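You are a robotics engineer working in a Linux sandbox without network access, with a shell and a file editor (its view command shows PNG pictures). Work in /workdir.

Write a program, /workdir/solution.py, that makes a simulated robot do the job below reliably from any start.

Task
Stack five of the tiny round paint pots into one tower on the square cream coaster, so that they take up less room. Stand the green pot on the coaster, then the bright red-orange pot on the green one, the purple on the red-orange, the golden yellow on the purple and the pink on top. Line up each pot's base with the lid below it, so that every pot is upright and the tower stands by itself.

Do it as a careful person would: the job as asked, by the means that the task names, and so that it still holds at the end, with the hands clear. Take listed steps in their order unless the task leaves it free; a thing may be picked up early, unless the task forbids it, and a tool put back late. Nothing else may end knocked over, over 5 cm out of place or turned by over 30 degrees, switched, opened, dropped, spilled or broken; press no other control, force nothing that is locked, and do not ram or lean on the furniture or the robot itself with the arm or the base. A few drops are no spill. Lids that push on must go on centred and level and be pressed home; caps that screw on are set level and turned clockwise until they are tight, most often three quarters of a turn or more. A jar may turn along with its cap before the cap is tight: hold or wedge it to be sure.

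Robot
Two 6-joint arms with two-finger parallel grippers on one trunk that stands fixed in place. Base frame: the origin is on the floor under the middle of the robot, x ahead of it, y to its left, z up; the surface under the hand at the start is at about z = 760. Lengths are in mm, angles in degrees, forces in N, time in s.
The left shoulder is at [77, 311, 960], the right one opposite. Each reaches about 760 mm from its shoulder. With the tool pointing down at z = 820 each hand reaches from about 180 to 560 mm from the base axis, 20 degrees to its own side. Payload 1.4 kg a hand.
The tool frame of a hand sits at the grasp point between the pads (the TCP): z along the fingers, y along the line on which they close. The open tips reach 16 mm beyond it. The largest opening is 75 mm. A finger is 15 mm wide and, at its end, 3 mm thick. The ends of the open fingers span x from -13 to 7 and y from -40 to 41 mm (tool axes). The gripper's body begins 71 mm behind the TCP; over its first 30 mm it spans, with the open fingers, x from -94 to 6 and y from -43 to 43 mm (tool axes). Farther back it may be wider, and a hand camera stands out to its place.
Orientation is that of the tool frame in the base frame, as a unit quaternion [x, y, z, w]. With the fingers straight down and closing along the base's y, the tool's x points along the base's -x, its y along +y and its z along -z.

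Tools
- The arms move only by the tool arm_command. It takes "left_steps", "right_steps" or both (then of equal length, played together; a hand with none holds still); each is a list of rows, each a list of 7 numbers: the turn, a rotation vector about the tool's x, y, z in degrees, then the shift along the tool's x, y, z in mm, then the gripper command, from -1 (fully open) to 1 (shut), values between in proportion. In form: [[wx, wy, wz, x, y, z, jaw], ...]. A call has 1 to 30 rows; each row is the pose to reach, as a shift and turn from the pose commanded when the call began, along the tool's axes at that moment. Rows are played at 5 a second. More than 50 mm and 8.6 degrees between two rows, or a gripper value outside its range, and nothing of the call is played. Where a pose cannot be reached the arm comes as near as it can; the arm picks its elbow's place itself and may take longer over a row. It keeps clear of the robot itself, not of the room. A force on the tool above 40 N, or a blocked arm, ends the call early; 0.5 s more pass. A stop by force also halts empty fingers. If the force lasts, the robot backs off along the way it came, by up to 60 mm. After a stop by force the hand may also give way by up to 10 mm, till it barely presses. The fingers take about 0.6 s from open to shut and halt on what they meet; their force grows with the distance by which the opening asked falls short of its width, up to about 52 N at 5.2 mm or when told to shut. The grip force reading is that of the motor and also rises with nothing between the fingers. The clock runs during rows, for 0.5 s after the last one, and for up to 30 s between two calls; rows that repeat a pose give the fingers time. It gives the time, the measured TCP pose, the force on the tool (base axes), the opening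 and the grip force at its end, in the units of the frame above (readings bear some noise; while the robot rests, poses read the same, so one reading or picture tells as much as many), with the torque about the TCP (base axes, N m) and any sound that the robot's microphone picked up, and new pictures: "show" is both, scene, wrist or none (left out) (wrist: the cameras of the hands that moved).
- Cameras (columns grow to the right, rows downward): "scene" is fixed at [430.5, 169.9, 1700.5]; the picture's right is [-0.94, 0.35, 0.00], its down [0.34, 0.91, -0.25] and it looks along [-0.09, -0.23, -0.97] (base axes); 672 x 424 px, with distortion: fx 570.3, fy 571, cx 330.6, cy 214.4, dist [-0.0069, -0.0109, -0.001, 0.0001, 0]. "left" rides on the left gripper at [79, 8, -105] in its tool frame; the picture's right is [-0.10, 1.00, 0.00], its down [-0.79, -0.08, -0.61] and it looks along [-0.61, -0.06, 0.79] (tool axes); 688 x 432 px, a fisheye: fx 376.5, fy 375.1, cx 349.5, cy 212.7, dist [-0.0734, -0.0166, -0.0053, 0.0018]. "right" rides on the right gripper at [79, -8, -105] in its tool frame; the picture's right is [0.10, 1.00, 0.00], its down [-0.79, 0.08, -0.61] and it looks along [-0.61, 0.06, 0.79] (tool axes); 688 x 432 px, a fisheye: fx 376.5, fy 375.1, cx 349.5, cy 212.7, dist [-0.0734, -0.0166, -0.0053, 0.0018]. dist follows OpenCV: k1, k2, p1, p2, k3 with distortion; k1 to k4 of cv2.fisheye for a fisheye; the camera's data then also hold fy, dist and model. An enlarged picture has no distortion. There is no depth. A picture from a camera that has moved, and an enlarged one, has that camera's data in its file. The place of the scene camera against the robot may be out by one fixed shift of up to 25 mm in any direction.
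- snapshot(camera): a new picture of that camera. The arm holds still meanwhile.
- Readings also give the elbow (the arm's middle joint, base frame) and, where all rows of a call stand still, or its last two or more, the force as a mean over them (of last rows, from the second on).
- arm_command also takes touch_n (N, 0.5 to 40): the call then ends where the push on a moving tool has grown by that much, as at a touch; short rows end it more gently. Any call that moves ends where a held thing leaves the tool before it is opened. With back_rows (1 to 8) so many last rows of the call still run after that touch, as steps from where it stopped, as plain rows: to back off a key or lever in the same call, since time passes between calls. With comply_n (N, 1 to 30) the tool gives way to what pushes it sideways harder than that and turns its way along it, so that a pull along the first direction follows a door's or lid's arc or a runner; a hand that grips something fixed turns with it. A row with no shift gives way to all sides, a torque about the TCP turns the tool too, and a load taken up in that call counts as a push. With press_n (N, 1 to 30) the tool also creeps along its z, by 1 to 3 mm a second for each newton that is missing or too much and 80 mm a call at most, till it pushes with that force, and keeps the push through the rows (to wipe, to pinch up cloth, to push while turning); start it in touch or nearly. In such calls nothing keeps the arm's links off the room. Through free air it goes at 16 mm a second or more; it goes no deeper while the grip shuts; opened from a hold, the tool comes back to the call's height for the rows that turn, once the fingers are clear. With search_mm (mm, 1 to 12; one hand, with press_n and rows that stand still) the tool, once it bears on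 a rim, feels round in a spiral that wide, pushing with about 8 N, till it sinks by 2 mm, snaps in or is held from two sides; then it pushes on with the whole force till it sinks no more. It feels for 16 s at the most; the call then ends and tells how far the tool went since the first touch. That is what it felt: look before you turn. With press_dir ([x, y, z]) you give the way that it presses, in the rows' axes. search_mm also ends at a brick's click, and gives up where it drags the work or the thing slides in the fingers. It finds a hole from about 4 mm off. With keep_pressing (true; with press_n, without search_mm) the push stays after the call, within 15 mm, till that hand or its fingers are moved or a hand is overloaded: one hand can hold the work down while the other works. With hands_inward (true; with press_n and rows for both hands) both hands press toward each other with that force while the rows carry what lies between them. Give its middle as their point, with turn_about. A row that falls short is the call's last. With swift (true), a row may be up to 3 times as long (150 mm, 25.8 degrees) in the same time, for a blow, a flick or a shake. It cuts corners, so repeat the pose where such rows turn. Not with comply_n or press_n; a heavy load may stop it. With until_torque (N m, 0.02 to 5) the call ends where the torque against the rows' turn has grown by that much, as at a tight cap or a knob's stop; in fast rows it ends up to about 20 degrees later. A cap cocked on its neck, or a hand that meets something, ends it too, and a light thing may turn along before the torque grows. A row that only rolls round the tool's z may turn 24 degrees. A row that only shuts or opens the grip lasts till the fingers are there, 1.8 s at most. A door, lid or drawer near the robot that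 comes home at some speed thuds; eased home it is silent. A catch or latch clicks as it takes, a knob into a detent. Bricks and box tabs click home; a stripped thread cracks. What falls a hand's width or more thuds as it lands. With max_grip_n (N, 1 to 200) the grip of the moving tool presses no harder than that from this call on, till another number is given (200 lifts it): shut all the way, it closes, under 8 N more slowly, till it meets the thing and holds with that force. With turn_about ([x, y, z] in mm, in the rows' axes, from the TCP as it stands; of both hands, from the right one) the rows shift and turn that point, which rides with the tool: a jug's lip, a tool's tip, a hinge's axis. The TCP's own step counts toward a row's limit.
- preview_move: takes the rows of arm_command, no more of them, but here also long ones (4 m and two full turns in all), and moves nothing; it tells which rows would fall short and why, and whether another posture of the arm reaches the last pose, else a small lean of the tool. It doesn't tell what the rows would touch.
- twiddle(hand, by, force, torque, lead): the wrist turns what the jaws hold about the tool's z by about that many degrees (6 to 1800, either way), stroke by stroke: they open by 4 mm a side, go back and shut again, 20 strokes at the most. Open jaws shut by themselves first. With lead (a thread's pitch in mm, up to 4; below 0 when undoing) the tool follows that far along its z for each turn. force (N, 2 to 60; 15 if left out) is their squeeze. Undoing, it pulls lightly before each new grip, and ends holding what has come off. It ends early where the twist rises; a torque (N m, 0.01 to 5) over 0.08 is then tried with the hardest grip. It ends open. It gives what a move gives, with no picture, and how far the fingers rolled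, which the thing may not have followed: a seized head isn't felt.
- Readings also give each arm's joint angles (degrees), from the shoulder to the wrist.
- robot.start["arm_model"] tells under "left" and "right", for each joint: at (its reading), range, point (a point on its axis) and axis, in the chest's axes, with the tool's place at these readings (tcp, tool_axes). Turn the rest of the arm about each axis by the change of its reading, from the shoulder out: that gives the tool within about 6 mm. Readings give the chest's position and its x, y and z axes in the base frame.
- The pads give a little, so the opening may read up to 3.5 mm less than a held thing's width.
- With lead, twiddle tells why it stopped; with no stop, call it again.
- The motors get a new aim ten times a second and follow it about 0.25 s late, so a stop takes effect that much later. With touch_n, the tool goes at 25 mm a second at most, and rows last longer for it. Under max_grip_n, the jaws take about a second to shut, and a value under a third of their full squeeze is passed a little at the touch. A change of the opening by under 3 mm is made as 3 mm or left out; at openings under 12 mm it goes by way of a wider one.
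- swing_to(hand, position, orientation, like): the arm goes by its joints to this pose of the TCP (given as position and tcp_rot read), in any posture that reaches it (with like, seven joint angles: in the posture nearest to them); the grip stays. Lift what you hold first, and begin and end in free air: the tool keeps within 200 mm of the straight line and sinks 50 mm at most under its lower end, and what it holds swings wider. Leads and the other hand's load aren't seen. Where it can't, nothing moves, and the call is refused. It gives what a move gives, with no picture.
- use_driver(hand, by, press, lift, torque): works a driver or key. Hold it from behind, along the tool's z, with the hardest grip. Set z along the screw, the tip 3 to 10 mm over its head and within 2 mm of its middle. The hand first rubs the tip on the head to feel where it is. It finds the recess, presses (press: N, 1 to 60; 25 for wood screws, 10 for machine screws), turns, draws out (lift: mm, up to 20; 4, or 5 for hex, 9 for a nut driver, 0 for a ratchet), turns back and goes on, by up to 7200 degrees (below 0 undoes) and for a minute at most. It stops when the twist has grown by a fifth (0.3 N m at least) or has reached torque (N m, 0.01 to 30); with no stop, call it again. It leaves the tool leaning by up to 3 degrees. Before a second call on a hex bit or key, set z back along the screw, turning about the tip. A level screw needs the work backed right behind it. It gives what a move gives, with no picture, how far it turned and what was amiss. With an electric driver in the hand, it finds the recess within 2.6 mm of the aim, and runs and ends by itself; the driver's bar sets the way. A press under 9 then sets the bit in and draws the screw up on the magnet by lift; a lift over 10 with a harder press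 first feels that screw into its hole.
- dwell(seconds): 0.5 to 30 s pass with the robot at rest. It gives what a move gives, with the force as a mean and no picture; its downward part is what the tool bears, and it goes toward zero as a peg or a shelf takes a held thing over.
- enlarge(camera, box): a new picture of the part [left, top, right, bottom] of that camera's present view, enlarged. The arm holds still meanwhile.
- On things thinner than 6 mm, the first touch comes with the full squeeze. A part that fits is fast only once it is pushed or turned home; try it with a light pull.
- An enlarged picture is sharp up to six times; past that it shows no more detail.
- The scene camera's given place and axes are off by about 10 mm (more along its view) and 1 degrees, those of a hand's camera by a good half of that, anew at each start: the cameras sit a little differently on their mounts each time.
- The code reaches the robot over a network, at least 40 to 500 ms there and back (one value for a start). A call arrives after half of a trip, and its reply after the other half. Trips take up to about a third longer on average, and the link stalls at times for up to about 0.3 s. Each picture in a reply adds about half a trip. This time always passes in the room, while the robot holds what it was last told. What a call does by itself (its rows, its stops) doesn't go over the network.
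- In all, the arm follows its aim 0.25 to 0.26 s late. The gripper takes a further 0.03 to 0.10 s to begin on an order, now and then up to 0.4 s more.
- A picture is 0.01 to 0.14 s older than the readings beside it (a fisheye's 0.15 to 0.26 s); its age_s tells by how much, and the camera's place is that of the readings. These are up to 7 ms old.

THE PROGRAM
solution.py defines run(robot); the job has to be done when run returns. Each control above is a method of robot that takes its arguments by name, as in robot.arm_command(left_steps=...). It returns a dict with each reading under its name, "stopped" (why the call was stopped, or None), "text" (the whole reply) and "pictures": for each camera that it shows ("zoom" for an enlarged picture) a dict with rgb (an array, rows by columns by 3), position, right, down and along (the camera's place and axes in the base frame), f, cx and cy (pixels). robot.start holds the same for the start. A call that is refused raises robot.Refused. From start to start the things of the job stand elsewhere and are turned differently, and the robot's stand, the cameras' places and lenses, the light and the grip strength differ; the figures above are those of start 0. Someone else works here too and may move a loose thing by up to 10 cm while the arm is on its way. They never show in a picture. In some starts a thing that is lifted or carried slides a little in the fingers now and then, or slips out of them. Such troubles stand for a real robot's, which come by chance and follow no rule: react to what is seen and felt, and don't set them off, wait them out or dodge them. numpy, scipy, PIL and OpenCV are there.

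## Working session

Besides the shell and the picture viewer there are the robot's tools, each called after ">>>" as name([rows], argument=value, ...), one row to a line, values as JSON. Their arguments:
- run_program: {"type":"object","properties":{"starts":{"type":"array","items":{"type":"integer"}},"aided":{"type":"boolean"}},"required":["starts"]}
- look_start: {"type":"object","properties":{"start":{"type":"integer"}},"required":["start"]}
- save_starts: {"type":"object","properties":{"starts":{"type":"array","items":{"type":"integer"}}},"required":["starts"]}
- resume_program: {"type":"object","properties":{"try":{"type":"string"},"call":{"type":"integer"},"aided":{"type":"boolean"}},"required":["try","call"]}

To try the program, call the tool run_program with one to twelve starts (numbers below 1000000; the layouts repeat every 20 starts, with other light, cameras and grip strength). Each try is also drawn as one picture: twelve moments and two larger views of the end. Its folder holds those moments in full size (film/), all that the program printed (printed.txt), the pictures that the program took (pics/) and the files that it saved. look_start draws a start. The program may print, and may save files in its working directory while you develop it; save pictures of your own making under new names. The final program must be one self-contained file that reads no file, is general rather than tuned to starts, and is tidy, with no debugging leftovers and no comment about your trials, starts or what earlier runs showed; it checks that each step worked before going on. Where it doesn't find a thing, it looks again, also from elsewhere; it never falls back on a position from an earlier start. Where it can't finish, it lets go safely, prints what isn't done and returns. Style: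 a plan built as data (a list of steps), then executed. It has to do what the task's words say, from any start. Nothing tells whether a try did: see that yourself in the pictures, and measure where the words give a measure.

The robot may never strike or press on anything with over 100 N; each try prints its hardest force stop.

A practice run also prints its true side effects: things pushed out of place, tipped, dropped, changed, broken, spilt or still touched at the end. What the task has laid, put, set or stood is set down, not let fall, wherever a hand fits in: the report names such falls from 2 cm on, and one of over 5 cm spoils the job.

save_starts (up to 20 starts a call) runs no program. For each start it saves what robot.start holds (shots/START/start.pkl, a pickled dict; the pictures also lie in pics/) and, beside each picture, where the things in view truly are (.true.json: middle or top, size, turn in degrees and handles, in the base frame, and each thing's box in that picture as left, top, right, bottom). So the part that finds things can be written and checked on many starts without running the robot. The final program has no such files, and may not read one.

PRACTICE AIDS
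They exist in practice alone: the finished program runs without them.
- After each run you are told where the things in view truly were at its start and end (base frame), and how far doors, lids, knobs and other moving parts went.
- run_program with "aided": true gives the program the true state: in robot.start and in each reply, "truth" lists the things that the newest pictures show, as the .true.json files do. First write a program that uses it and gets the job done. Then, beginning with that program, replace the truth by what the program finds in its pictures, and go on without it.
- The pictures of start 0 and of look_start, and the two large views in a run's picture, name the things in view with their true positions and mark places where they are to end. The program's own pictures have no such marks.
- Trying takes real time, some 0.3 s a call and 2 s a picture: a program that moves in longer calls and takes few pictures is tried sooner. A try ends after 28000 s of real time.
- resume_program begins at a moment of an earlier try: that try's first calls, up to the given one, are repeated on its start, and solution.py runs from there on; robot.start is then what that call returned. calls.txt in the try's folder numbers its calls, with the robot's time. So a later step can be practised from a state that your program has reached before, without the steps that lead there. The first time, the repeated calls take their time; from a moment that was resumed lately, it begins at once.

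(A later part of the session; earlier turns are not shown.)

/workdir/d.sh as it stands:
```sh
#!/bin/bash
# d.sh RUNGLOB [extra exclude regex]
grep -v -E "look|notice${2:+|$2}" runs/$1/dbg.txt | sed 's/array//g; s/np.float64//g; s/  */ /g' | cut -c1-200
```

View /workdir/tmp/a.png

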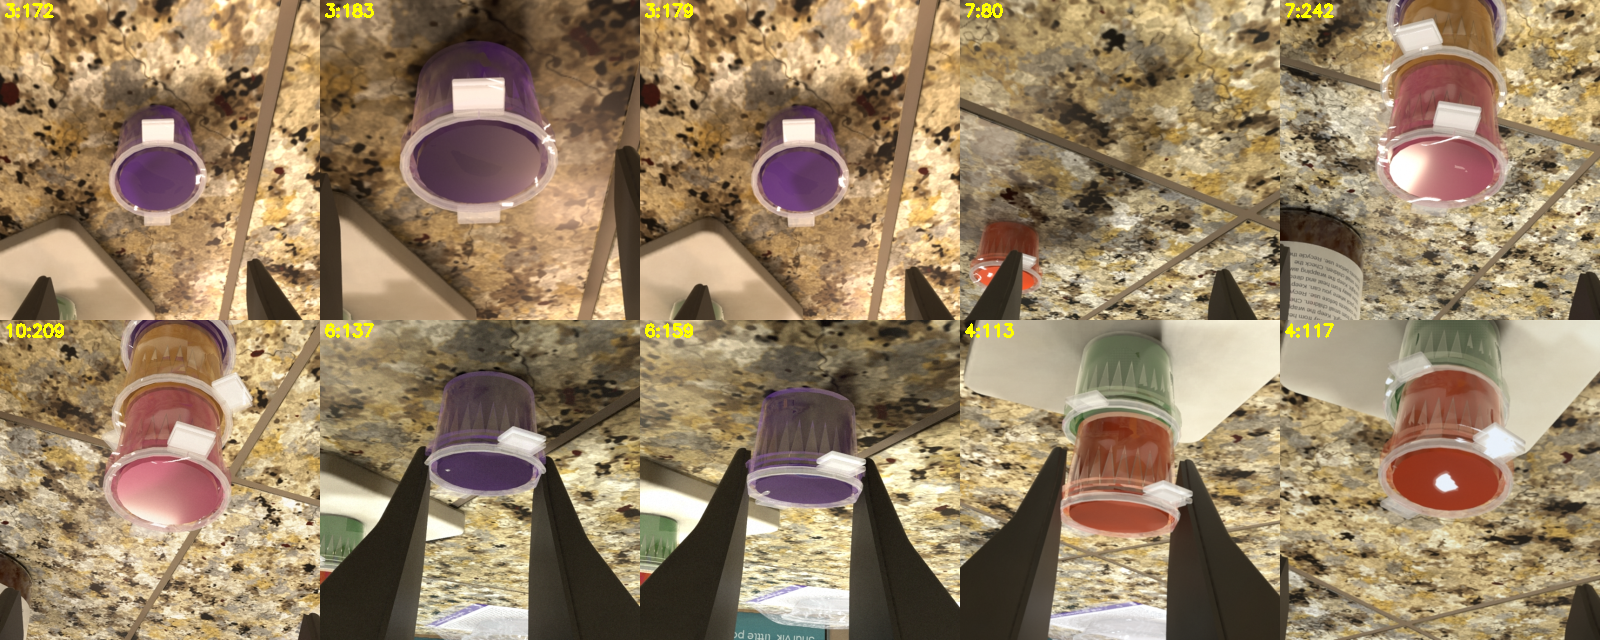

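```bash
cd /workdir && ./d.sh 014_start6 'coaster|setting|STEP' | sed -n '/^\[81\] grip/,/^\[196\]/p' | cut -c1-130; ./d.sh 014_start4 'coaster|setting|STEP' | sed -n '/^\[69\] grip/,/^\[117\] CH/p' | cut -c1-130
```

```text
[81] grip red-orange [((47.7), 'left', (48.0), (-30.0), 72), ((9.5), 'right', (32.0), (-20.0), 62)]
[85] measure red-orange (([608.23, -97.54, 779.49]), ([ 4.27, -3.04, -0.21]), 0.81, 'red-orange')
[89] measure red-orange (([608.05, -97.45, 779.65]), ([-0.18, 0.09, 0.16]), 0.8, 'red-orange')
[91] descend [ 1.96 -1.07 2.13]
[93] descend [ 2.33 -1. 3.51]
[95] descend [ 0.79 -1.45 0.27]
[98] held (([-3.64, 0.24, 6.79]), ([-0.51, -0. , -0.86]), 1.3, 0.59) 24.7
[101] held (([-2.83, 0.3 , 5.75]), ([-0.51, -0.01, -0.86]), 0.9, 0.66) 24.7
[102] measure green (([568.9 , -21.88, 787.26]), ([ 0.16, -0.07, -0.52]), 0.6, 'green')
[105] held (([-2.91, 0.29, 5.86]), ([-0.51, -0.01, -0.86]), 0.5, 0.7) 24.7
[105] lower 14.0 [-1.34 -0.18 11.05] [-1.8, -0.5, -0.7]
[108] held (([-3.05, 0.29, 6.02]), ([-0.51, -0.01, -0.86]), 0.2, 0.71) 24.7
[108] lower 5.0 [-1.09 -0.4 5.6 ] [8.5, 5.2, -0.6]
[108] below (0.55, ([ 0.19, 0.12, -0.3 ]))
[111] held (([-3.94, 0.26, 7.14]), ([-0.51, -0.01, -0.86]), 0.6, 0.58) 24.7
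[111] lower -1.0 [2.11 0.43 1.9 ] [3.3, 2.2, 0.5]
[114] held (([-3.21, 0.24, 6.25]), ([-0.51, -0.01, -0.86]), 0.1, 0.65) 24.7
[114] lower 5.0 [-0.59 0.1 6.73] [5.5, 3.6, 0.2]
[114] below (0.59, ([ 0.23, 0.12, -0.3 ]))
[117] held (([-3.41, 0.27, 6.5 ]), ([-0.51, -0. , -0.86]), 0.3, 0.67) 24.7
[117] lower -1.0 [1.2 0.73 3.68] [-11.0, -6.8, -0.7]
[120] held (([-3.83, 0.25, 7. ]), ([-0.51, -0. , -0.86]), 0.4, 0.62) 24.7
[120] lower -1.0 [ 1.27 -0.03 0.79] [6.1, 4.2, 0.2]
[124] measure red-orange (([566.44, -21.85, 807.58]), ([-2.46, 0.03, 0.32]), 0.71, 'red-orange')
[124] CHECK red-orange [-2.46 0.03 0.32]
[124] grip purple [((6.6), 'left', (36.0), (-40.0), 88), ((5.9), 'right', (32.0), (-20.0), 68)]
[128] measure purple (([502.89, 51.68, 779.67]), ([ 2.73, -1.33, -0.03]), 0.83, 'purple')
[132] measure purple (([502.76, 51.68, 779.65]), ([-0.13, 0. , -0.03]), 0.76, 'purple')
[134] descend [-0.47 0.18 0.98]
[137] held None 24.4
[139] TROUBLE the purple pot is not well between the fingers
[144] measure purple (([503.54, 54.02, 780.43]), ([-0.49, 0.62, 0.73]), 0.87, 'purple')
[144] grip purple [((6.6), 'left', (36.0), (-40.0), 88), ((6.1), 'right', (36.0), (-20.0), 68)]
[148] measure purple (([504.16, 54.13, 779.61]), ([ 0.62, 0.11, -0.82]), 0.84, 'purple')
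[152] measure purple (([503.92, 54.1 , 779.39]), ([-0.24, -0.03, -0.22]), 0.75, 'purple')
[154] descend [-2.26 1.3 -3.26]
[156] descend [ 0.46 0.03 -0.55]
[159] held None 24.4
[161] TROUBLE the purple pot is not well between the fingers
[166] measure purple (([504.93, 56.03, 780.31]), ([-0.14, 0.77, 0.61]), 0.84, 'purple')
[166] grip purple [((6.6), 'left', (36.0), (-40.0), 88), ((6.1), 'right', (36.0), (-20.0), 68)]
[170] measure purple (([505.45, 56.1 , 779.63]), ([ 0.52, 0.06, -0.68]), 0.82, 'purple')
[174] measure purple (([505.26, 56.13, 779.6 ]), ([-0.19, 0.03, -0.02]), 0.71, 'purple')
[176] descend [ 0.68 -0.38 1.25]
[179] held (([-1.41, 0.34, 7.61]), ([-0.57, -0. , -0.82]), 1.7, 0.66) 24.4
[182] held (([-1.22, 0.3 , 7.4 ]), ([-0.57, -0. , -0.82]), 1.1, 0.65) 24.4
[183] measure red-orange (([566.5 , -21.67, 807.6 ]), ([ 0.07, 0.19, -0.28]), 0.74, 'red-orange')
[186] held (([-1.27, 0.34, 7.47]), ([-0.57, -0. , -0.82]), 0.3, 0.66) 24.4
[186] lower 14.0 [-0.48 0.17 16.19] [-2.9, -3.3, -1.6]
[189] held (([-1.66, 0.31, 7.96]), ([-0.57, -0. , -0.82]), 0.3, 0.66) 24.4
[189] lower 5.0 [ 0.62 -0.63 6.75] [3.6, 3.1, 0.8]
[189] below (0.67, ([ 0.08, -0.15, -0.3 ]))
[192] held (([-1.18, 0.32, 7.32]), ([-0.57, -0.01, -0.82]), 0.2, 0.66) 24.4
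[192] lower -1.0 [-0.52 -0.08 0.31] [-5.7, -3.3, -0.3]
[196] measure purple (([565.35, -21.72, 827.46]), ([-1.16, -0.05, -0.14]), 0.8, 'purple')
[69] grip red-orange [((21.4), 'left', (44.0), (-40.0), 85), ((18.2), 'right', (36.0), (0.0), 45)]
[76] measure red-orange (([636.63, -29.61, 779.37]), ([ 0.64, -0.28, -0.33]), 0.68, 'red-orange')
[80] measure red-orange (([636.28, -29.67, 779.47]), ([-0.34, -0.06, 0.1 ]), 0.77, 'red-orange')
[82] descend [-4.44 -0.04 -3.15]
[84] descend [ 2.82 -0.21 2.52]
[86] descend [-2.36 0.44 -2.5 ]
[88] descend [-1.22 0.57 -1.15]
[91] held (([-2.89, 1.02, 6.81]), ([-0.57, -0.01, -0.82]), 1.2, 0.61) 26.3
[94] held (([-3.72, 0.97, 7.98]), ([-0.57, -0. , -0.82]), 0.5, 0.55) 26.3
[95] measure green (([494.22, 4.92, 787.49]), ([-0.13, 0.55, -0.3 ]), 0.55, 'green')
[98] held (([-3.44, 0.91, 7.56]), ([-0.57, 0.01, -0.82]), 0.9, 0.65) 26.3
[98] lower 14.0 [-1.6 -1.47 12.74] [-5.0, -5.3, 0.2]
[101] held (([-3.49, 0.93, 7.65]), ([-0.57, -0. , -0.82]), 0.8, 0.64) 26.3
[101] lower 5.0 [-0.25 0.79 5.63] [0.6, -0.3, -0.3]
[101] below (0.54, ([-0.12, -0.02, -0.3 ]))
[104] held (([-4.59, 0.13, 8.64]), ([-0.59, -0.02, -0.81]), 1.7, 0.57) 24.6
[104] lower -1.0 [0.63 0.28 0.81] [-2.1, -1.8, 0.5]
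[107] held (([-4.84, 0.09, 9.11]), ([-0.59, -0.02, -0.81]), 0.3, 0.59) 24.6
[107] lower -2.5 [ 2.21 0.3 -0.48] [4.2, 3.3, 0.3]
[110] held (([-5.32, 0.14, 9.8 ]), ([-0.59, -0.02, -0.81]), 0.2, 0.57) 24.6
[110] lower 5.0 [0.01 0.19 4.22] [-1.0, -0.6, -1.5]
[110] below (0.54, ([-0.08, -0.27, -0.3 ]))
[113] held (([-5.26, 0.12, 9.68]), ([-0.59, -0.02, -0.81]), 0.1, 0.63) 24.6
[113] lower -1.0 [-0.21 0.6 0.64] [-2.0, -1.4, -1.2]
[117] measure red-orange (([489.6 , 5.65, 807.1 ]), ([-4.63, 0.73, -0.39]), 0.73, 'red-orange')
[117] CHECK red-orange [-4.63 0.73 -0.39]
```

```bash
cd /workdir && ls && wc -l src/*.py && cat src/a_head.py src/b_view.py
```

```text
an1.py
an2.py
an3.py
an4.py
an5.py
an6.py
an7.py
an8.py
build.py
calls.py
d.sh
devwrap.py
e1.py
e2.py
exp
explore_base.py
kin.py
lg.py
lid.py
mont.py
pics
runs
shots
solution.py
src
src_old1
start0
t1.py
t2.py
t3.py
t4.py
t5.py
tmp
tr.py
v.py
vo.py
   96 src/a_head.py
  213 src/b_view.py
  196 src/c_things.py
  215 src/d_arm.py
   51 src/e_room.py
  488 src/f_job.py
 1259 total
"""Stack five paint pots into one tower on the square coaster.

The joints are soft and their readings are some millimetres out, so the hands are
steered by sight. The scene camera maps the grain of the table; a hand camera finds
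its own true pose on that map; and the pale ring round each lid gives the pose of a
pot, standing or held. Lengths are in mm.
"""
from collections import Counter
from dataclasses import dataclass
from itertools import combinations

import cv2
import numpy as np
from scipy.optimize import least_squares
from scipy.spatial.transform import Rotation

ORDER = ("green", "red-orange", "purple", "yellow", "pink")
HUES = {"green": 125, "red-orange": 13, "purple": 268, "yellow": 34, "pink": 335}

TABLE_Z = 760.0
WORK_AREA = np.array([[190.0, -340.0], [800.0, 340.0]])
COASTER_SIDE, COASTER_HEIGHT = 70.0, 8.0
CLUTTER_HEIGHT = 130.0  # taken for whatever else stands on the table
POT_HEIGHT = 20.0
RING_HEIGHT, RING_RADIUS, RING_TUBE = 19.7, 12.68, 0.82  # the pale ring round a lid

FULL_OPENING, PICK_OPENING, RELEASE_OPENING = 75.0, 46.0, 56.0
GRIP_FORCE = 18.0
CRUISE_Z, HOVER = 925.0, 40.0
FINGER_APEX = np.array([7.0, 1.2, 16.0])  # tool frame; y counts from the inner face
GRIP_POINT = np.array([-2.0, 0.0, 6.0])  # where the lid's middle sits in the tool frame
UP = np.array([0.0, 0.0, 1.0])


class Trouble(Exception):
    """A step did not work."""


# ---------------------------------------------------------------- geometry

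def unit(v):
    return v / np.linalg.norm(v, axis=-1, keepdims=True)


def turn(vector):
    return Rotation.from_rotvec(vector).as_matrix()


def turn_vector(matrix):
    return Rotation.from_matrix(matrix).as_rotvec()


def wrap(angle, period=360.0):
    return (angle + period / 2) % period - period / 2


def lean(normal):
    """Degrees between a direction and the vertical."""
    return float(np.degrees(np.arccos(np.clip(normal[2], -1, 1))))


def turn_onto(a, b):
    """The least rotation that takes the direction a to b."""
    axis = np.cross(a, b)
    size = np.linalg.norm(axis)
    return turn(axis / (size + 1e-12) * np.arctan2(size, a @ b))


def plane_axes(normal):
    return turn_onto(UP, normal).T[:2]


def tool_axes(heading, tilt):
    """A hand with a level closing line, its fingers leaning by tilt toward heading."""
    angles = np.stack(np.broadcast_arrays(heading, 180.0 - np.asarray(tilt)), -1)
    return Rotation.from_euler("ZY", angles, degrees=True).as_matrix()


def heading_of(direction):
    return np.degrees(np.arctan2(direction[..., 1], direction[..., 0]))


def between(first, last, count):
    """Poses evenly spaced from one pose (left out) to another."""
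    share = np.arange(1, count + 1)[:, None] / count
    return first[0] + share * (last[0] - first[0]), turn(share * turn_vector(last[1] @ first[1].T)) @ first[1]


def apart(a, b):
    """Level distance between two points."""
    return float(np.hypot(a[0] - b[0], a[1] - b[1]))


def point(xy, z):
    return np.array([xy[0], xy[1], z], float)


# ---------------------------------------------------------------- pictures

def sample(image, pixels, how=cv2.INTER_LINEAR):
    return cv2.remap(image, np.float32(pixels), None, how, borderMode=cv2.BORDER_REPLICATE)


def blur(image, sigma):
    return cv2.GaussianBlur(image, (0, 0), sigma)


def grey(rgb):
    return cv2.cvtColor(rgb, cv2.COLOR_RGB2GRAY)


def level_grid(corner, shape, step, z):
    column, row = np.meshgrid(np.arange(shape[1]), np.arange(shape[0]))
    return np.stack([corner[0] + column * step, corner[1] + row * step, np.full(row.shape, z)], -1)


class View:
    """A picture with its lens and its pose (axes: right, down and along as columns)."""

    def __init__(self, picture):
        self.rgb = np.ascontiguousarray(picture["rgb"], np.uint8)
        self.size = np.array(self.rgb.shape[1::-1])
        self.focal = np.array([picture["f"], picture.get("fy", picture["f"])], float)
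        self.middle = np.array([picture["cx"], picture["cy"]], float)
        self.fisheye = picture.get("model") == "fisheye"
        self.dist = np.array(picture.get("dist", np.zeros(5)), float)
        told = np.array([picture["right"], picture["down"], picture["along"]]).T
        self.axes = Rotation.from_matrix(told).as_matrix()
        self.place = np.array(picture["position"], float)
        self.reading = None  # of the hand that took it

    def pixels(self, rays):
        x, y, z = np.moveaxis(rays, -1, 0)
        k = self.dist
        if self.fisheye:
            r = np.hypot(x, y) + 1e-9
            t = np.minimum(np.arctan2(r, z), 1.4)
            s = t * np.polyval([*k[::-1], 1], t * t) / r
            x, y = x * s, y * s
        else:
            x, y = x / np.maximum(z, 1e-3), y / np.maximum(z, 1e-3)
            r = np.minimum(x * x + y * y, 1.5)
            s = np.polyval([k[4], k[1], k[0], 1], r)
            x, y = (x * s + 2 * k[2] * x * y + k[3] * (r + 2 * x * x),
                    y * s + 2 * k[3] * x * y + k[2] * (r + 2 * y * y))
        return np.stack([x, y], -1) * self.focal + self.middle

    def project(self, points):
        return self.pixels((points - self.place) @ self.axes)

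    def rays(self, pixels):
        """Unit rays in the camera's own axes."""
        flat = ((np.asarray(pixels, float) - self.middle) / self.focal).reshape(-1, 1, 2)
        undistort = cv2.fisheye.undistortPoints if self.fisheye else cv2.undistortPoints
        flat = undistort(flat, np.eye(3), self.dist).reshape(-1, 2)
        return unit(np.c_[flat, np.ones(len(flat))])

    def holds(self, pixels, edge=2):
        inside = np.all((pixels > edge) & (pixels < self.size - 1 - edge), -1)
        if self.fisheye:
            inside &= np.linalg.norm((pixels - self.middle) / self.focal, axis=-1) < 0.88
        return inside

    def flatten(self, centre, normal, span, step):
        """A square of a plane as seen face on: its picture, its points and which are in view."""
        a, b = plane_axes(normal)
        t = np.arange(-span, span + step / 2, step)
        points = centre + t[None, :, None] * a + t[:, None, None] * b
        pixels = self.project(points)
        fineness = step * self.focal[0] / np.linalg.norm(centre - self.place)
        rgb = blur(self.rgb, 0.4 * fineness) if fineness > 1.5 else self.rgb
        return sample(rgb, pixels), points, self.holds(pixels)

    def box_round(self, centre, radius):
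        """The square of this picture that shows a ball, kept within the picture."""
        half = np.clip(self.focal[0] * radius / np.linalg.norm(centre - self.place), 55, 200)
        u, v = np.clip(self.project(centre), half, self.size - half)
        return [int(u - half), int(v - half), int(u + half), int(v + half)]


def grain(image, valid, step):
    """The speckle of a top view, with light and shade taken out."""
    weight = np.float32(valid)

    def mean(values, mm):
        return blur(values * weight, mm / step) / (blur(weight, mm / step) + 1e-3)

    light = np.log(np.float32(image) + 12)
    speckle = mean(light, 0.6) - mean(light, 4.0)
    return speckle / np.sqrt(np.abs(mean(speckle**2, 6.0)) + 4e-4) * weight


def top_view(view, points, step, coarsest=2.3):
    """The speckle that a view shows at a grid of table points, their pixels and which are sharp enough."""
    pixels = view.project(points)
    coarseness = np.sum((points - view.place)**2, -1) / (view.place[2] - TABLE_Z) / view.focal[0]
    valid = view.holds(pixels) & (coarseness < coarsest)
    image = grey(view.rgb)
    if view.fisheye:
        fingers = np.uint8(cv2.dilate(image, np.ones((5, 5))) < 0.42 * np.percentile(image, 75))
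        fingers = cv2.dilate(cv2.erode(fingers, np.ones((9, 9))), np.ones((21, 21)))
        valid &= sample(fingers, pixels) == 0
        image = blur(image, 0.8 * step)
    return grain(sample(image, pixels, cv2.INTER_CUBIC), valid, step), pixels, valid


class TableMap:
    """The table's speckle seen from above. Its frame is the one that all places are kept in."""

    def __init__(self, views):
        self.step = 0.5
        self.corner = WORK_AREA[0] - 70
        shape = tuple(((WORK_AREA[1] + 70 - self.corner) / self.step).astype(int)[::-1])
        self.speckle = np.zeros(shape, np.float32)
        self.known = np.zeros(shape, bool)
        for view in views:
            self.extend(view)

    def extend(self, view):
        """Add what a view shows of the parts not mapped yet."""
        points = level_grid(self.corner, self.known.shape, self.step, TABLE_Z)
        speckle, _, valid = top_view(view, points, self.step)
        self.speckle = np.where(self.known, self.speckle, speckle)
        self.known |= valid

    def rescale(self, factor, about):
        self.corner = about[:2] + factor * (self.corner - about[:2])
        self.step *= factor

    def _matches(self, view, skip, patch, search):
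        """Pixels of a view and the table points whose surroundings look the same."""
        step = self.step * skip
        reach = np.clip(3 * (view.place[2] - TABLE_Z), 220, 340)
        first = np.maximum(0, (view.place[:2] - reach - self.corner) / self.step).astype(int)
        last = np.maximum(0, (view.place[:2] + reach - self.corner) / self.step).astype(int)
        part = self.speckle[first[1]:last[1], first[0]:last[0]]
        half, slack = int(patch / step), int(np.ceil(search / step))
        rim = half + slack
        pixels, places = [], []
        if min(part.shape) > (2 * rim + 4) * skip:
            part = np.ascontiguousarray(blur(part, 0.4 * skip)[::skip, ::skip])
            points = level_grid(self.corner + first * self.step, part.shape, step, TABLE_Z)
            seen, source, valid = top_view(view, points, step)
            whole = cv2.erode(np.uint8(valid), np.ones((2 * half - 1,) * 2, np.uint8))
            stride = max(3, int(np.sqrt(whole.sum() / 450)))
            for i, j in np.argwhere(whole[rim:-rim - 1:stride, rim:-rim - 1:stride]) * stride + rim:
                fit = cv2.matchTemplate(part[i - rim:i + rim + 1, j - rim:j + rim + 1],
                                        seen[i - half:i + half + 1, j - half:j + half + 1],
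                                        cv2.TM_CCOEFF_NORMED)
                _, best, _, (x, y) = cv2.minMaxLoc(fit)
                if best > 0.4 and 0 < x < 2 * slack and 0 < y < 2 * slack:
                    before, after = fit[[y, y - 1], [x - 1, x]], fit[[y, y + 1], [x + 1, x]]
                    peak = np.array([x, y]) + (after - before) / (2 * (2 * best - before - after) + 1e-9)
                    pixels.append(source[i, j])
                    places.append(points[i, j] + point((peak - slack) * step, 0))
        return np.reshape(pixels, (-1, 2)), np.reshape(places, (-1, 3))

    def _align(self, view, skip, patch, search, tolerance):
        """Move a view's pose onto the map; returns the matches that agree with it."""
        pixels, places = self._matches(view, skip, patch, search)
        if len(pixels) < 15:
            return pixels[:0], places[:0]
        rays = view.rays(pixels)
        _, agree = cv2.findHomography(places[:, :2] - places[:, :2].mean(0), rays[:, :2] / rays[:, 2:],
                                      cv2.RANSAC, tolerance, maxIters=4000)
        if agree is None or agree.sum() < 12:
            return pixels[:0], places[:0]
        agree = agree.ravel() > 0

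        def miss(x):
            told = rays @ (turn(x[:3] / 100) @ view.axes).T
            return (unit(places - view.place - x[3:]) - told) * view.focal[0]

        x = least_squares(lambda x: miss(x)[agree].ravel(), np.zeros(6), loss="soft_l1", f_scale=0.3).x
        if np.linalg.norm(x[:3]) > 25 or np.linalg.norm(x[3:]) > 70:
            return pixels[:0], places[:0]
        good = np.linalg.norm(miss(x), axis=1) < 1.2
        view.axes, view.place = turn(x[:3] / 100) @ view.axes, view.place + x[3:]
        return pixels[good], places[good]

    def locate(self, view):
        """Correct a hand camera's pose. Returns the matches used, or None if it is lost."""
        axes, place = view.axes, view.place
        for search, nudge in ((14, (0, 0)), (45, (0, 0)), (45, (5, 0)), (45, (-5, 0)), (45, (0, 5)), (45, (0, -5))):
            view.axes, view.place = turn(np.radians([*nudge, 0])) @ axes, place
            self._align(view, 2, 12, search, 0.02)
            if len(self._align(view, 2, 10, 6, 0.008)[0]) < 40:
                continue
            pixels, places = self._align(view, 1, 8, 1.5, 0.004)
            if len(pixels) >= 60:
                return pixels, places
        view.axes, view.place = axes, place
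        return None


def scene_camera_turn(scene_place, sightings):
    """The turn of the scene camera that makes its map agree best with hand-camera views."""
    def miss(x):
        misses = []
        for (view, pixels, places), move in zip(sightings, x[2:].reshape(-1, 6)):
            rays = (places - scene_place) @ turn([x[0] / 100, x[1] / 100, 0]).T
            true = scene_place + rays * (TABLE_Z - scene_place[2]) / rays[:, 2:]
            seen = (true - view.place - move[3:]) @ turn(move[:3] / 100) @ view.axes
            misses.append((view.pixels(seen) - pixels).ravel())
        return np.concatenate(misses)

    x = least_squares(miss, np.zeros(2 + 6 * len(sightings)), loss="soft_l1", f_scale=0.2).x
    return turn([x[0] / 100, x[1] / 100, 0])
```

```bash
cd /workdir && cat src/c_things.py
```

```text
# ---------------------------------------------------------------- finding things

@dataclass
class Lid:
    """The middle of a lid's ring, its normal and the direction in which its hinge lies."""
    centre: np.ndarray
    normal: np.ndarray
    hinge: np.ndarray = None
    quality: float = 0.0

    @property
    def base(self):
        return self.centre - RING_HEIGHT * self.normal


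def paleness(rgb):
    return np.log(np.float32(rgb.min(-1)) + 20)


def edge_directions(image, step, softness):
    gy, gx = np.gradient(blur(image, max(softness / step, 0.5)), step)
    size = np.hypot(gx, gy) + 0.06
    return gx / size, gy / size


def kernel_grid(radius, step):
    t = np.arange(-int(radius / step), int(radius / step) + 1) * step
    return np.meshgrid(t, t)


def lid_colour(view, centre, normal):
    """Which pot's paint shows inside a ring: None if it is washed out or no such paint."""
    rgb, points, _ = view.flatten(centre, normal, 9, 0.5)
    hsv = cv2.cvtColor(np.float32(rgb) / 255, cv2.COLOR_RGB2HSV)
    hsv = hsv[np.linalg.norm(points - centre, axis=-1) < 9]
    paint = hsv[hsv[:, 1] > 0.27]
    if len(paint) < 0.3 * len(hsv):
        return None
    hue = np.degrees(np.angle(np.exp(1j * np.radians(paint[:, 0])).mean()))
    name = min(HUES, key=lambda name: abs(wrap(hue - HUES[name])))
    return name if abs(wrap(hue - HUES[name])) < 35 else None


def ring_candidates(view, centre, normal, span, step):
    """Places in a plane that look like the inner edge of a lid's ring, best first."""
    rgb, points, valid = view.flatten(centre, normal, span + 14, step)
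    sight = view.place - centre
    slant = plane_axes(normal) @ sight / (sight @ normal)
    x, y = kernel_grid(14, step)
    r = np.hypot(x, y) + 1e-6
    edge = RING_RADIUS - RING_TUBE * np.minimum(np.hypot(1, (x * slant[0] + y * slant[1]) / r), 3)
    weight = np.exp(-0.5 * ((r - edge) / max(0.3, 0.6 * step))**2)
    weight /= weight.sum() * r
    gx, gy = edge_directions(paleness(rgb), step, 0.3)
    score = cv2.filter2D(gx * valid, -1, weight * x) + cv2.filter2D(gy * valid, -1, weight * y)
    peaks = (score > 0.4) & (score == cv2.dilate(score, np.ones((int(12 / step),) * 2, np.uint8)))
    return sorted(zip(score[peaks], points[peaks]), key=lambda found: -found[0])


def fit_ring(view, lid, freedom, pinch=np.zeros(3)):
    """Fit both edges of a lid's ring, but for the parts that pads closed along pinch cover.

    Freedom 2: in its plane; 3: also in depth; 5: also its normal.
    """
    pale = paleness(blur(view.rgb, 0.7))
    angle = np.tile(np.linspace(0, 2 * np.pi, 120, endpoint=False), 2)
    side = np.repeat([-1.0, 1.0], 120)
    centre, normal = lid.centre, lid.normal
    for span in (0.45, 0.35, 0.3):
        a, b = plane_axes(normal)
        outward = np.outer(np.cos(angle), a) + np.outer(np.sin(angle), b)
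        sight = centre + RING_RADIUS * outward - view.place
        stretch = np.hypot(1, np.sum(sight * outward, 1) / (sight @ normal))
        t = np.arange(-span - 0.1, span + 0.11, 0.025)
        radii = RING_RADIUS + stretch[:, None] * (side[:, None] * RING_TUBE + t)
        pixels = view.project(centre + outward[:, None] * radii[..., None])
        profile = cv2.GaussianBlur(sample(pale, pixels), (13, 1), 2)
        slope = -side[:, None] * np.gradient(profile, 0.025, axis=1)
        best = slope.argmax(1)
        pixels = pixels[np.arange(len(best)), best]
        bare = (side < 0) | (np.abs(outward @ pinch) < 0.82)
        found = bare & (best > 3) & (best < len(t) - 4) & (slope.max(1) > 0.3) & view.holds(pixels)
        if found.sum() < 40:
            return None
        rays = view.rays(pixels[found]) @ view.axes.T
        along = unit(centre - view.place)

        def pose(x):
            x = np.r_[x, np.zeros(5 - freedom)]
            return centre + x[0] * a + x[1] * b + x[2] * along, unit(normal + (x[3] * a + x[4] * b) / 12)

        def miss(x):
            c, n = pose(x)
            hits = view.place + rays * ((c - view.place) @ n / (rays @ n))[:, None]
            return (np.linalg.norm(hits - c, axis=1) - RING_RADIUS) / stretch[found] - side[found] * RING_TUBE

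        fit = least_squares(miss, np.zeros(freedom), loss="cauchy", f_scale=span / 6)
        centre, normal = pose(fit.x)
    return Lid(centre, normal, lid.hinge, np.sum(np.abs(fit.fun) < 0.15) / bare.sum())


def best_lid(lids):
    return max(filter(None, lids), key=lambda lid: lid.quality, default=None)


def track_ring(view, lid, pinch):
    """A held lid, which may have slid or swung between the pads; None if it cannot be made out."""
    best = fit_ring(view, lid, 5, pinch)
    if best is None or best.quality < 0.7:
        sight = unit(lid.centre - view.place)
        starts = [(lid.centre + depth * sight, turn(np.radians(swing) * pinch) @ lid.normal)
                  for swing in (0, 7, -7, 15, -15, 24, -24, 35, -35) for depth in (0, 6, -6)]
        other = best_lid(fit_ring(view, Lid(centre, normal), 5, pinch) for middle, normal in starts
                         if normal @ sight < -0.12 for _, centre in ring_candidates(view, middle, normal, 16, 0.3)[:1])
        if other and abs((other.centre - lid.centre) @ pinch) < 2.5 and other.quality > (best.quality + 0.08 if best else 0):
            best = other
    return best if best and best.quality > 0.4 else None


def hinge_direction(view, lid):
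    """The hinge is the pale, even flap beside the ring; a smaller tab lies opposite."""
    a, b = plane_axes(lid.normal)
    angle = np.radians(np.arange(0, 360, 3.0))
    outward = (np.outer(np.cos(angle), a) + np.outer(np.sin(angle), b))[:, None]
    across = np.cross(lid.normal, outward)

    def likeness(near, far, width):
        r, s = (v.reshape(1, -1, 1) for v in np.meshgrid(np.linspace(near, far, 6), np.linspace(-width, width, 9)))
        pale = paleness(sample(view.rgb, view.project(lid.centre + r * outward + s * across)))
        return pale.mean(1) - 2 * pale.std(1)

    score = likeness(14.5, 18.5, 3.2) + 0.6 * np.roll(likeness(14.2, 16.3, 2.8), len(angle) // 2)
    return outward[score.argmax(), 0]


def standing_lids(view, expected, span):
    """The level lids that a close-up shows round a place."""
    lids = [fit_ring(view, Lid(place, UP), 3) for _, place in ring_candidates(view, expected, UP, span, 0.35)[:2]]
    lids = [lid for lid in lids if lid and lid.quality > 0.4]
    for lid in lids:
        lid.hinge = hinge_direction(view, lid)
    return lids


def likely_lids(views, least):
    """What looks like a pot standing on the table: its colour and its lid, the likeliest first."""
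    seen, height = [], TABLE_Z + RING_HEIGHT
    for view in views:
        ray = view.axes @ view.rays([view.size * [0.5, 0.3 if view.fisheye else 0.5]])[0]
        middle = view.place + ray * min((view.place[2] - height) / max(-ray[2], 0.01), 1200)
        for score, place in ring_candidates(view, point(middle, height), UP, 190, 0.5)[:10]:
            name = lid_colour(view, place, UP)
            if score > least and name and np.all((place[:2] > WORK_AREA[0]) & (place[:2] < WORK_AREA[1])):
                lid = Lid(place, UP, quality=float(score))
                lid.hinge = hinge_direction(view, lid)
                seen.append((name, lid))
    return sorted(seen, key=lambda found: -found[1].quality)


def find_coaster(view, centre, span):
    """The score and the middle of the top of the best smooth cream square in a view, or None."""
    step = 1.0
    rgb, points, valid = view.flatten(point(centre, TABLE_Z + COASTER_HEIGHT), UP, span + 40, step)
    pale = paleness(rgb)
    hsv = cv2.cvtColor(np.float32(blur(rgb, 1)) / 255, cv2.COLOR_RGB2HSV)
    rough = blur(np.abs(pale - blur(pale, 2)), 2)
    cream = np.float32(valid & (rough < 0.025) & (hsv[..., 1] < 0.42) & (hsv[..., 2] > 0.35))
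    gx, gy = edge_directions(pale, step, 0.7)
    x, y = kernel_grid(50, step)
    best, place = 0.0, None
    for angle in np.radians(np.arange(0, 90, 4)):
        c, s = np.cos(angle), np.sin(angle)
        u, v = c * x + s * y, c * y - s * x
        ends = np.exp(-0.5 * (np.abs(u) - COASTER_SIDE / 2)**2) * (np.abs(v) < 30) * -np.sign(u)
        sides = np.exp(-0.5 * (np.abs(v) - COASTER_SIDE / 2)**2) * (np.abs(u) < 30) * -np.sign(v)
        edge = cv2.filter2D(gx * valid, -1, c * ends - s * sides) + cv2.filter2D(gy * valid, -1, s * ends + c * sides)
        inner = np.float32(np.maximum(np.abs(u), np.abs(v)) < 30)
        score = edge / np.sum(np.abs(ends) + np.abs(sides)) * cv2.filter2D(cream, -1, inner / inner.sum())
        if score.max() > best:
            best, place = float(score.max()), points[np.unravel_index(score.argmax(), score.shape)]
    return (best, place) if best > 0.15 else None


def finger_apexes(views):
    """Rays to the tips of both fingers: they alone stay dark in views from several places."""
    brightest = np.max([view.rgb.max(2) for view in views], 0)
    dark = np.uint8(blur(brightest, 1.0) < 0.5 * np.median(brightest))
    dark = cv2.morphologyEx(dark, cv2.MORPH_OPEN, cv2.getStructuringElement(cv2.MORPH_ELLIPSE, (7, 7)))
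    count, labels, stats, _ = cv2.connectedComponentsWithStats(dark)
    apexes = []
    for i in 1 + np.argsort(-stats[1:, cv2.CC_STAT_AREA])[:2]:
        rows, columns = np.nonzero(labels == i)
        if len(rows) > 2500:
            apexes.append([columns[rows < rows.min() + 5].mean(), rows.min()])
    return views[0].rays(sorted(apexes)) if len(apexes) == 2 else None
```

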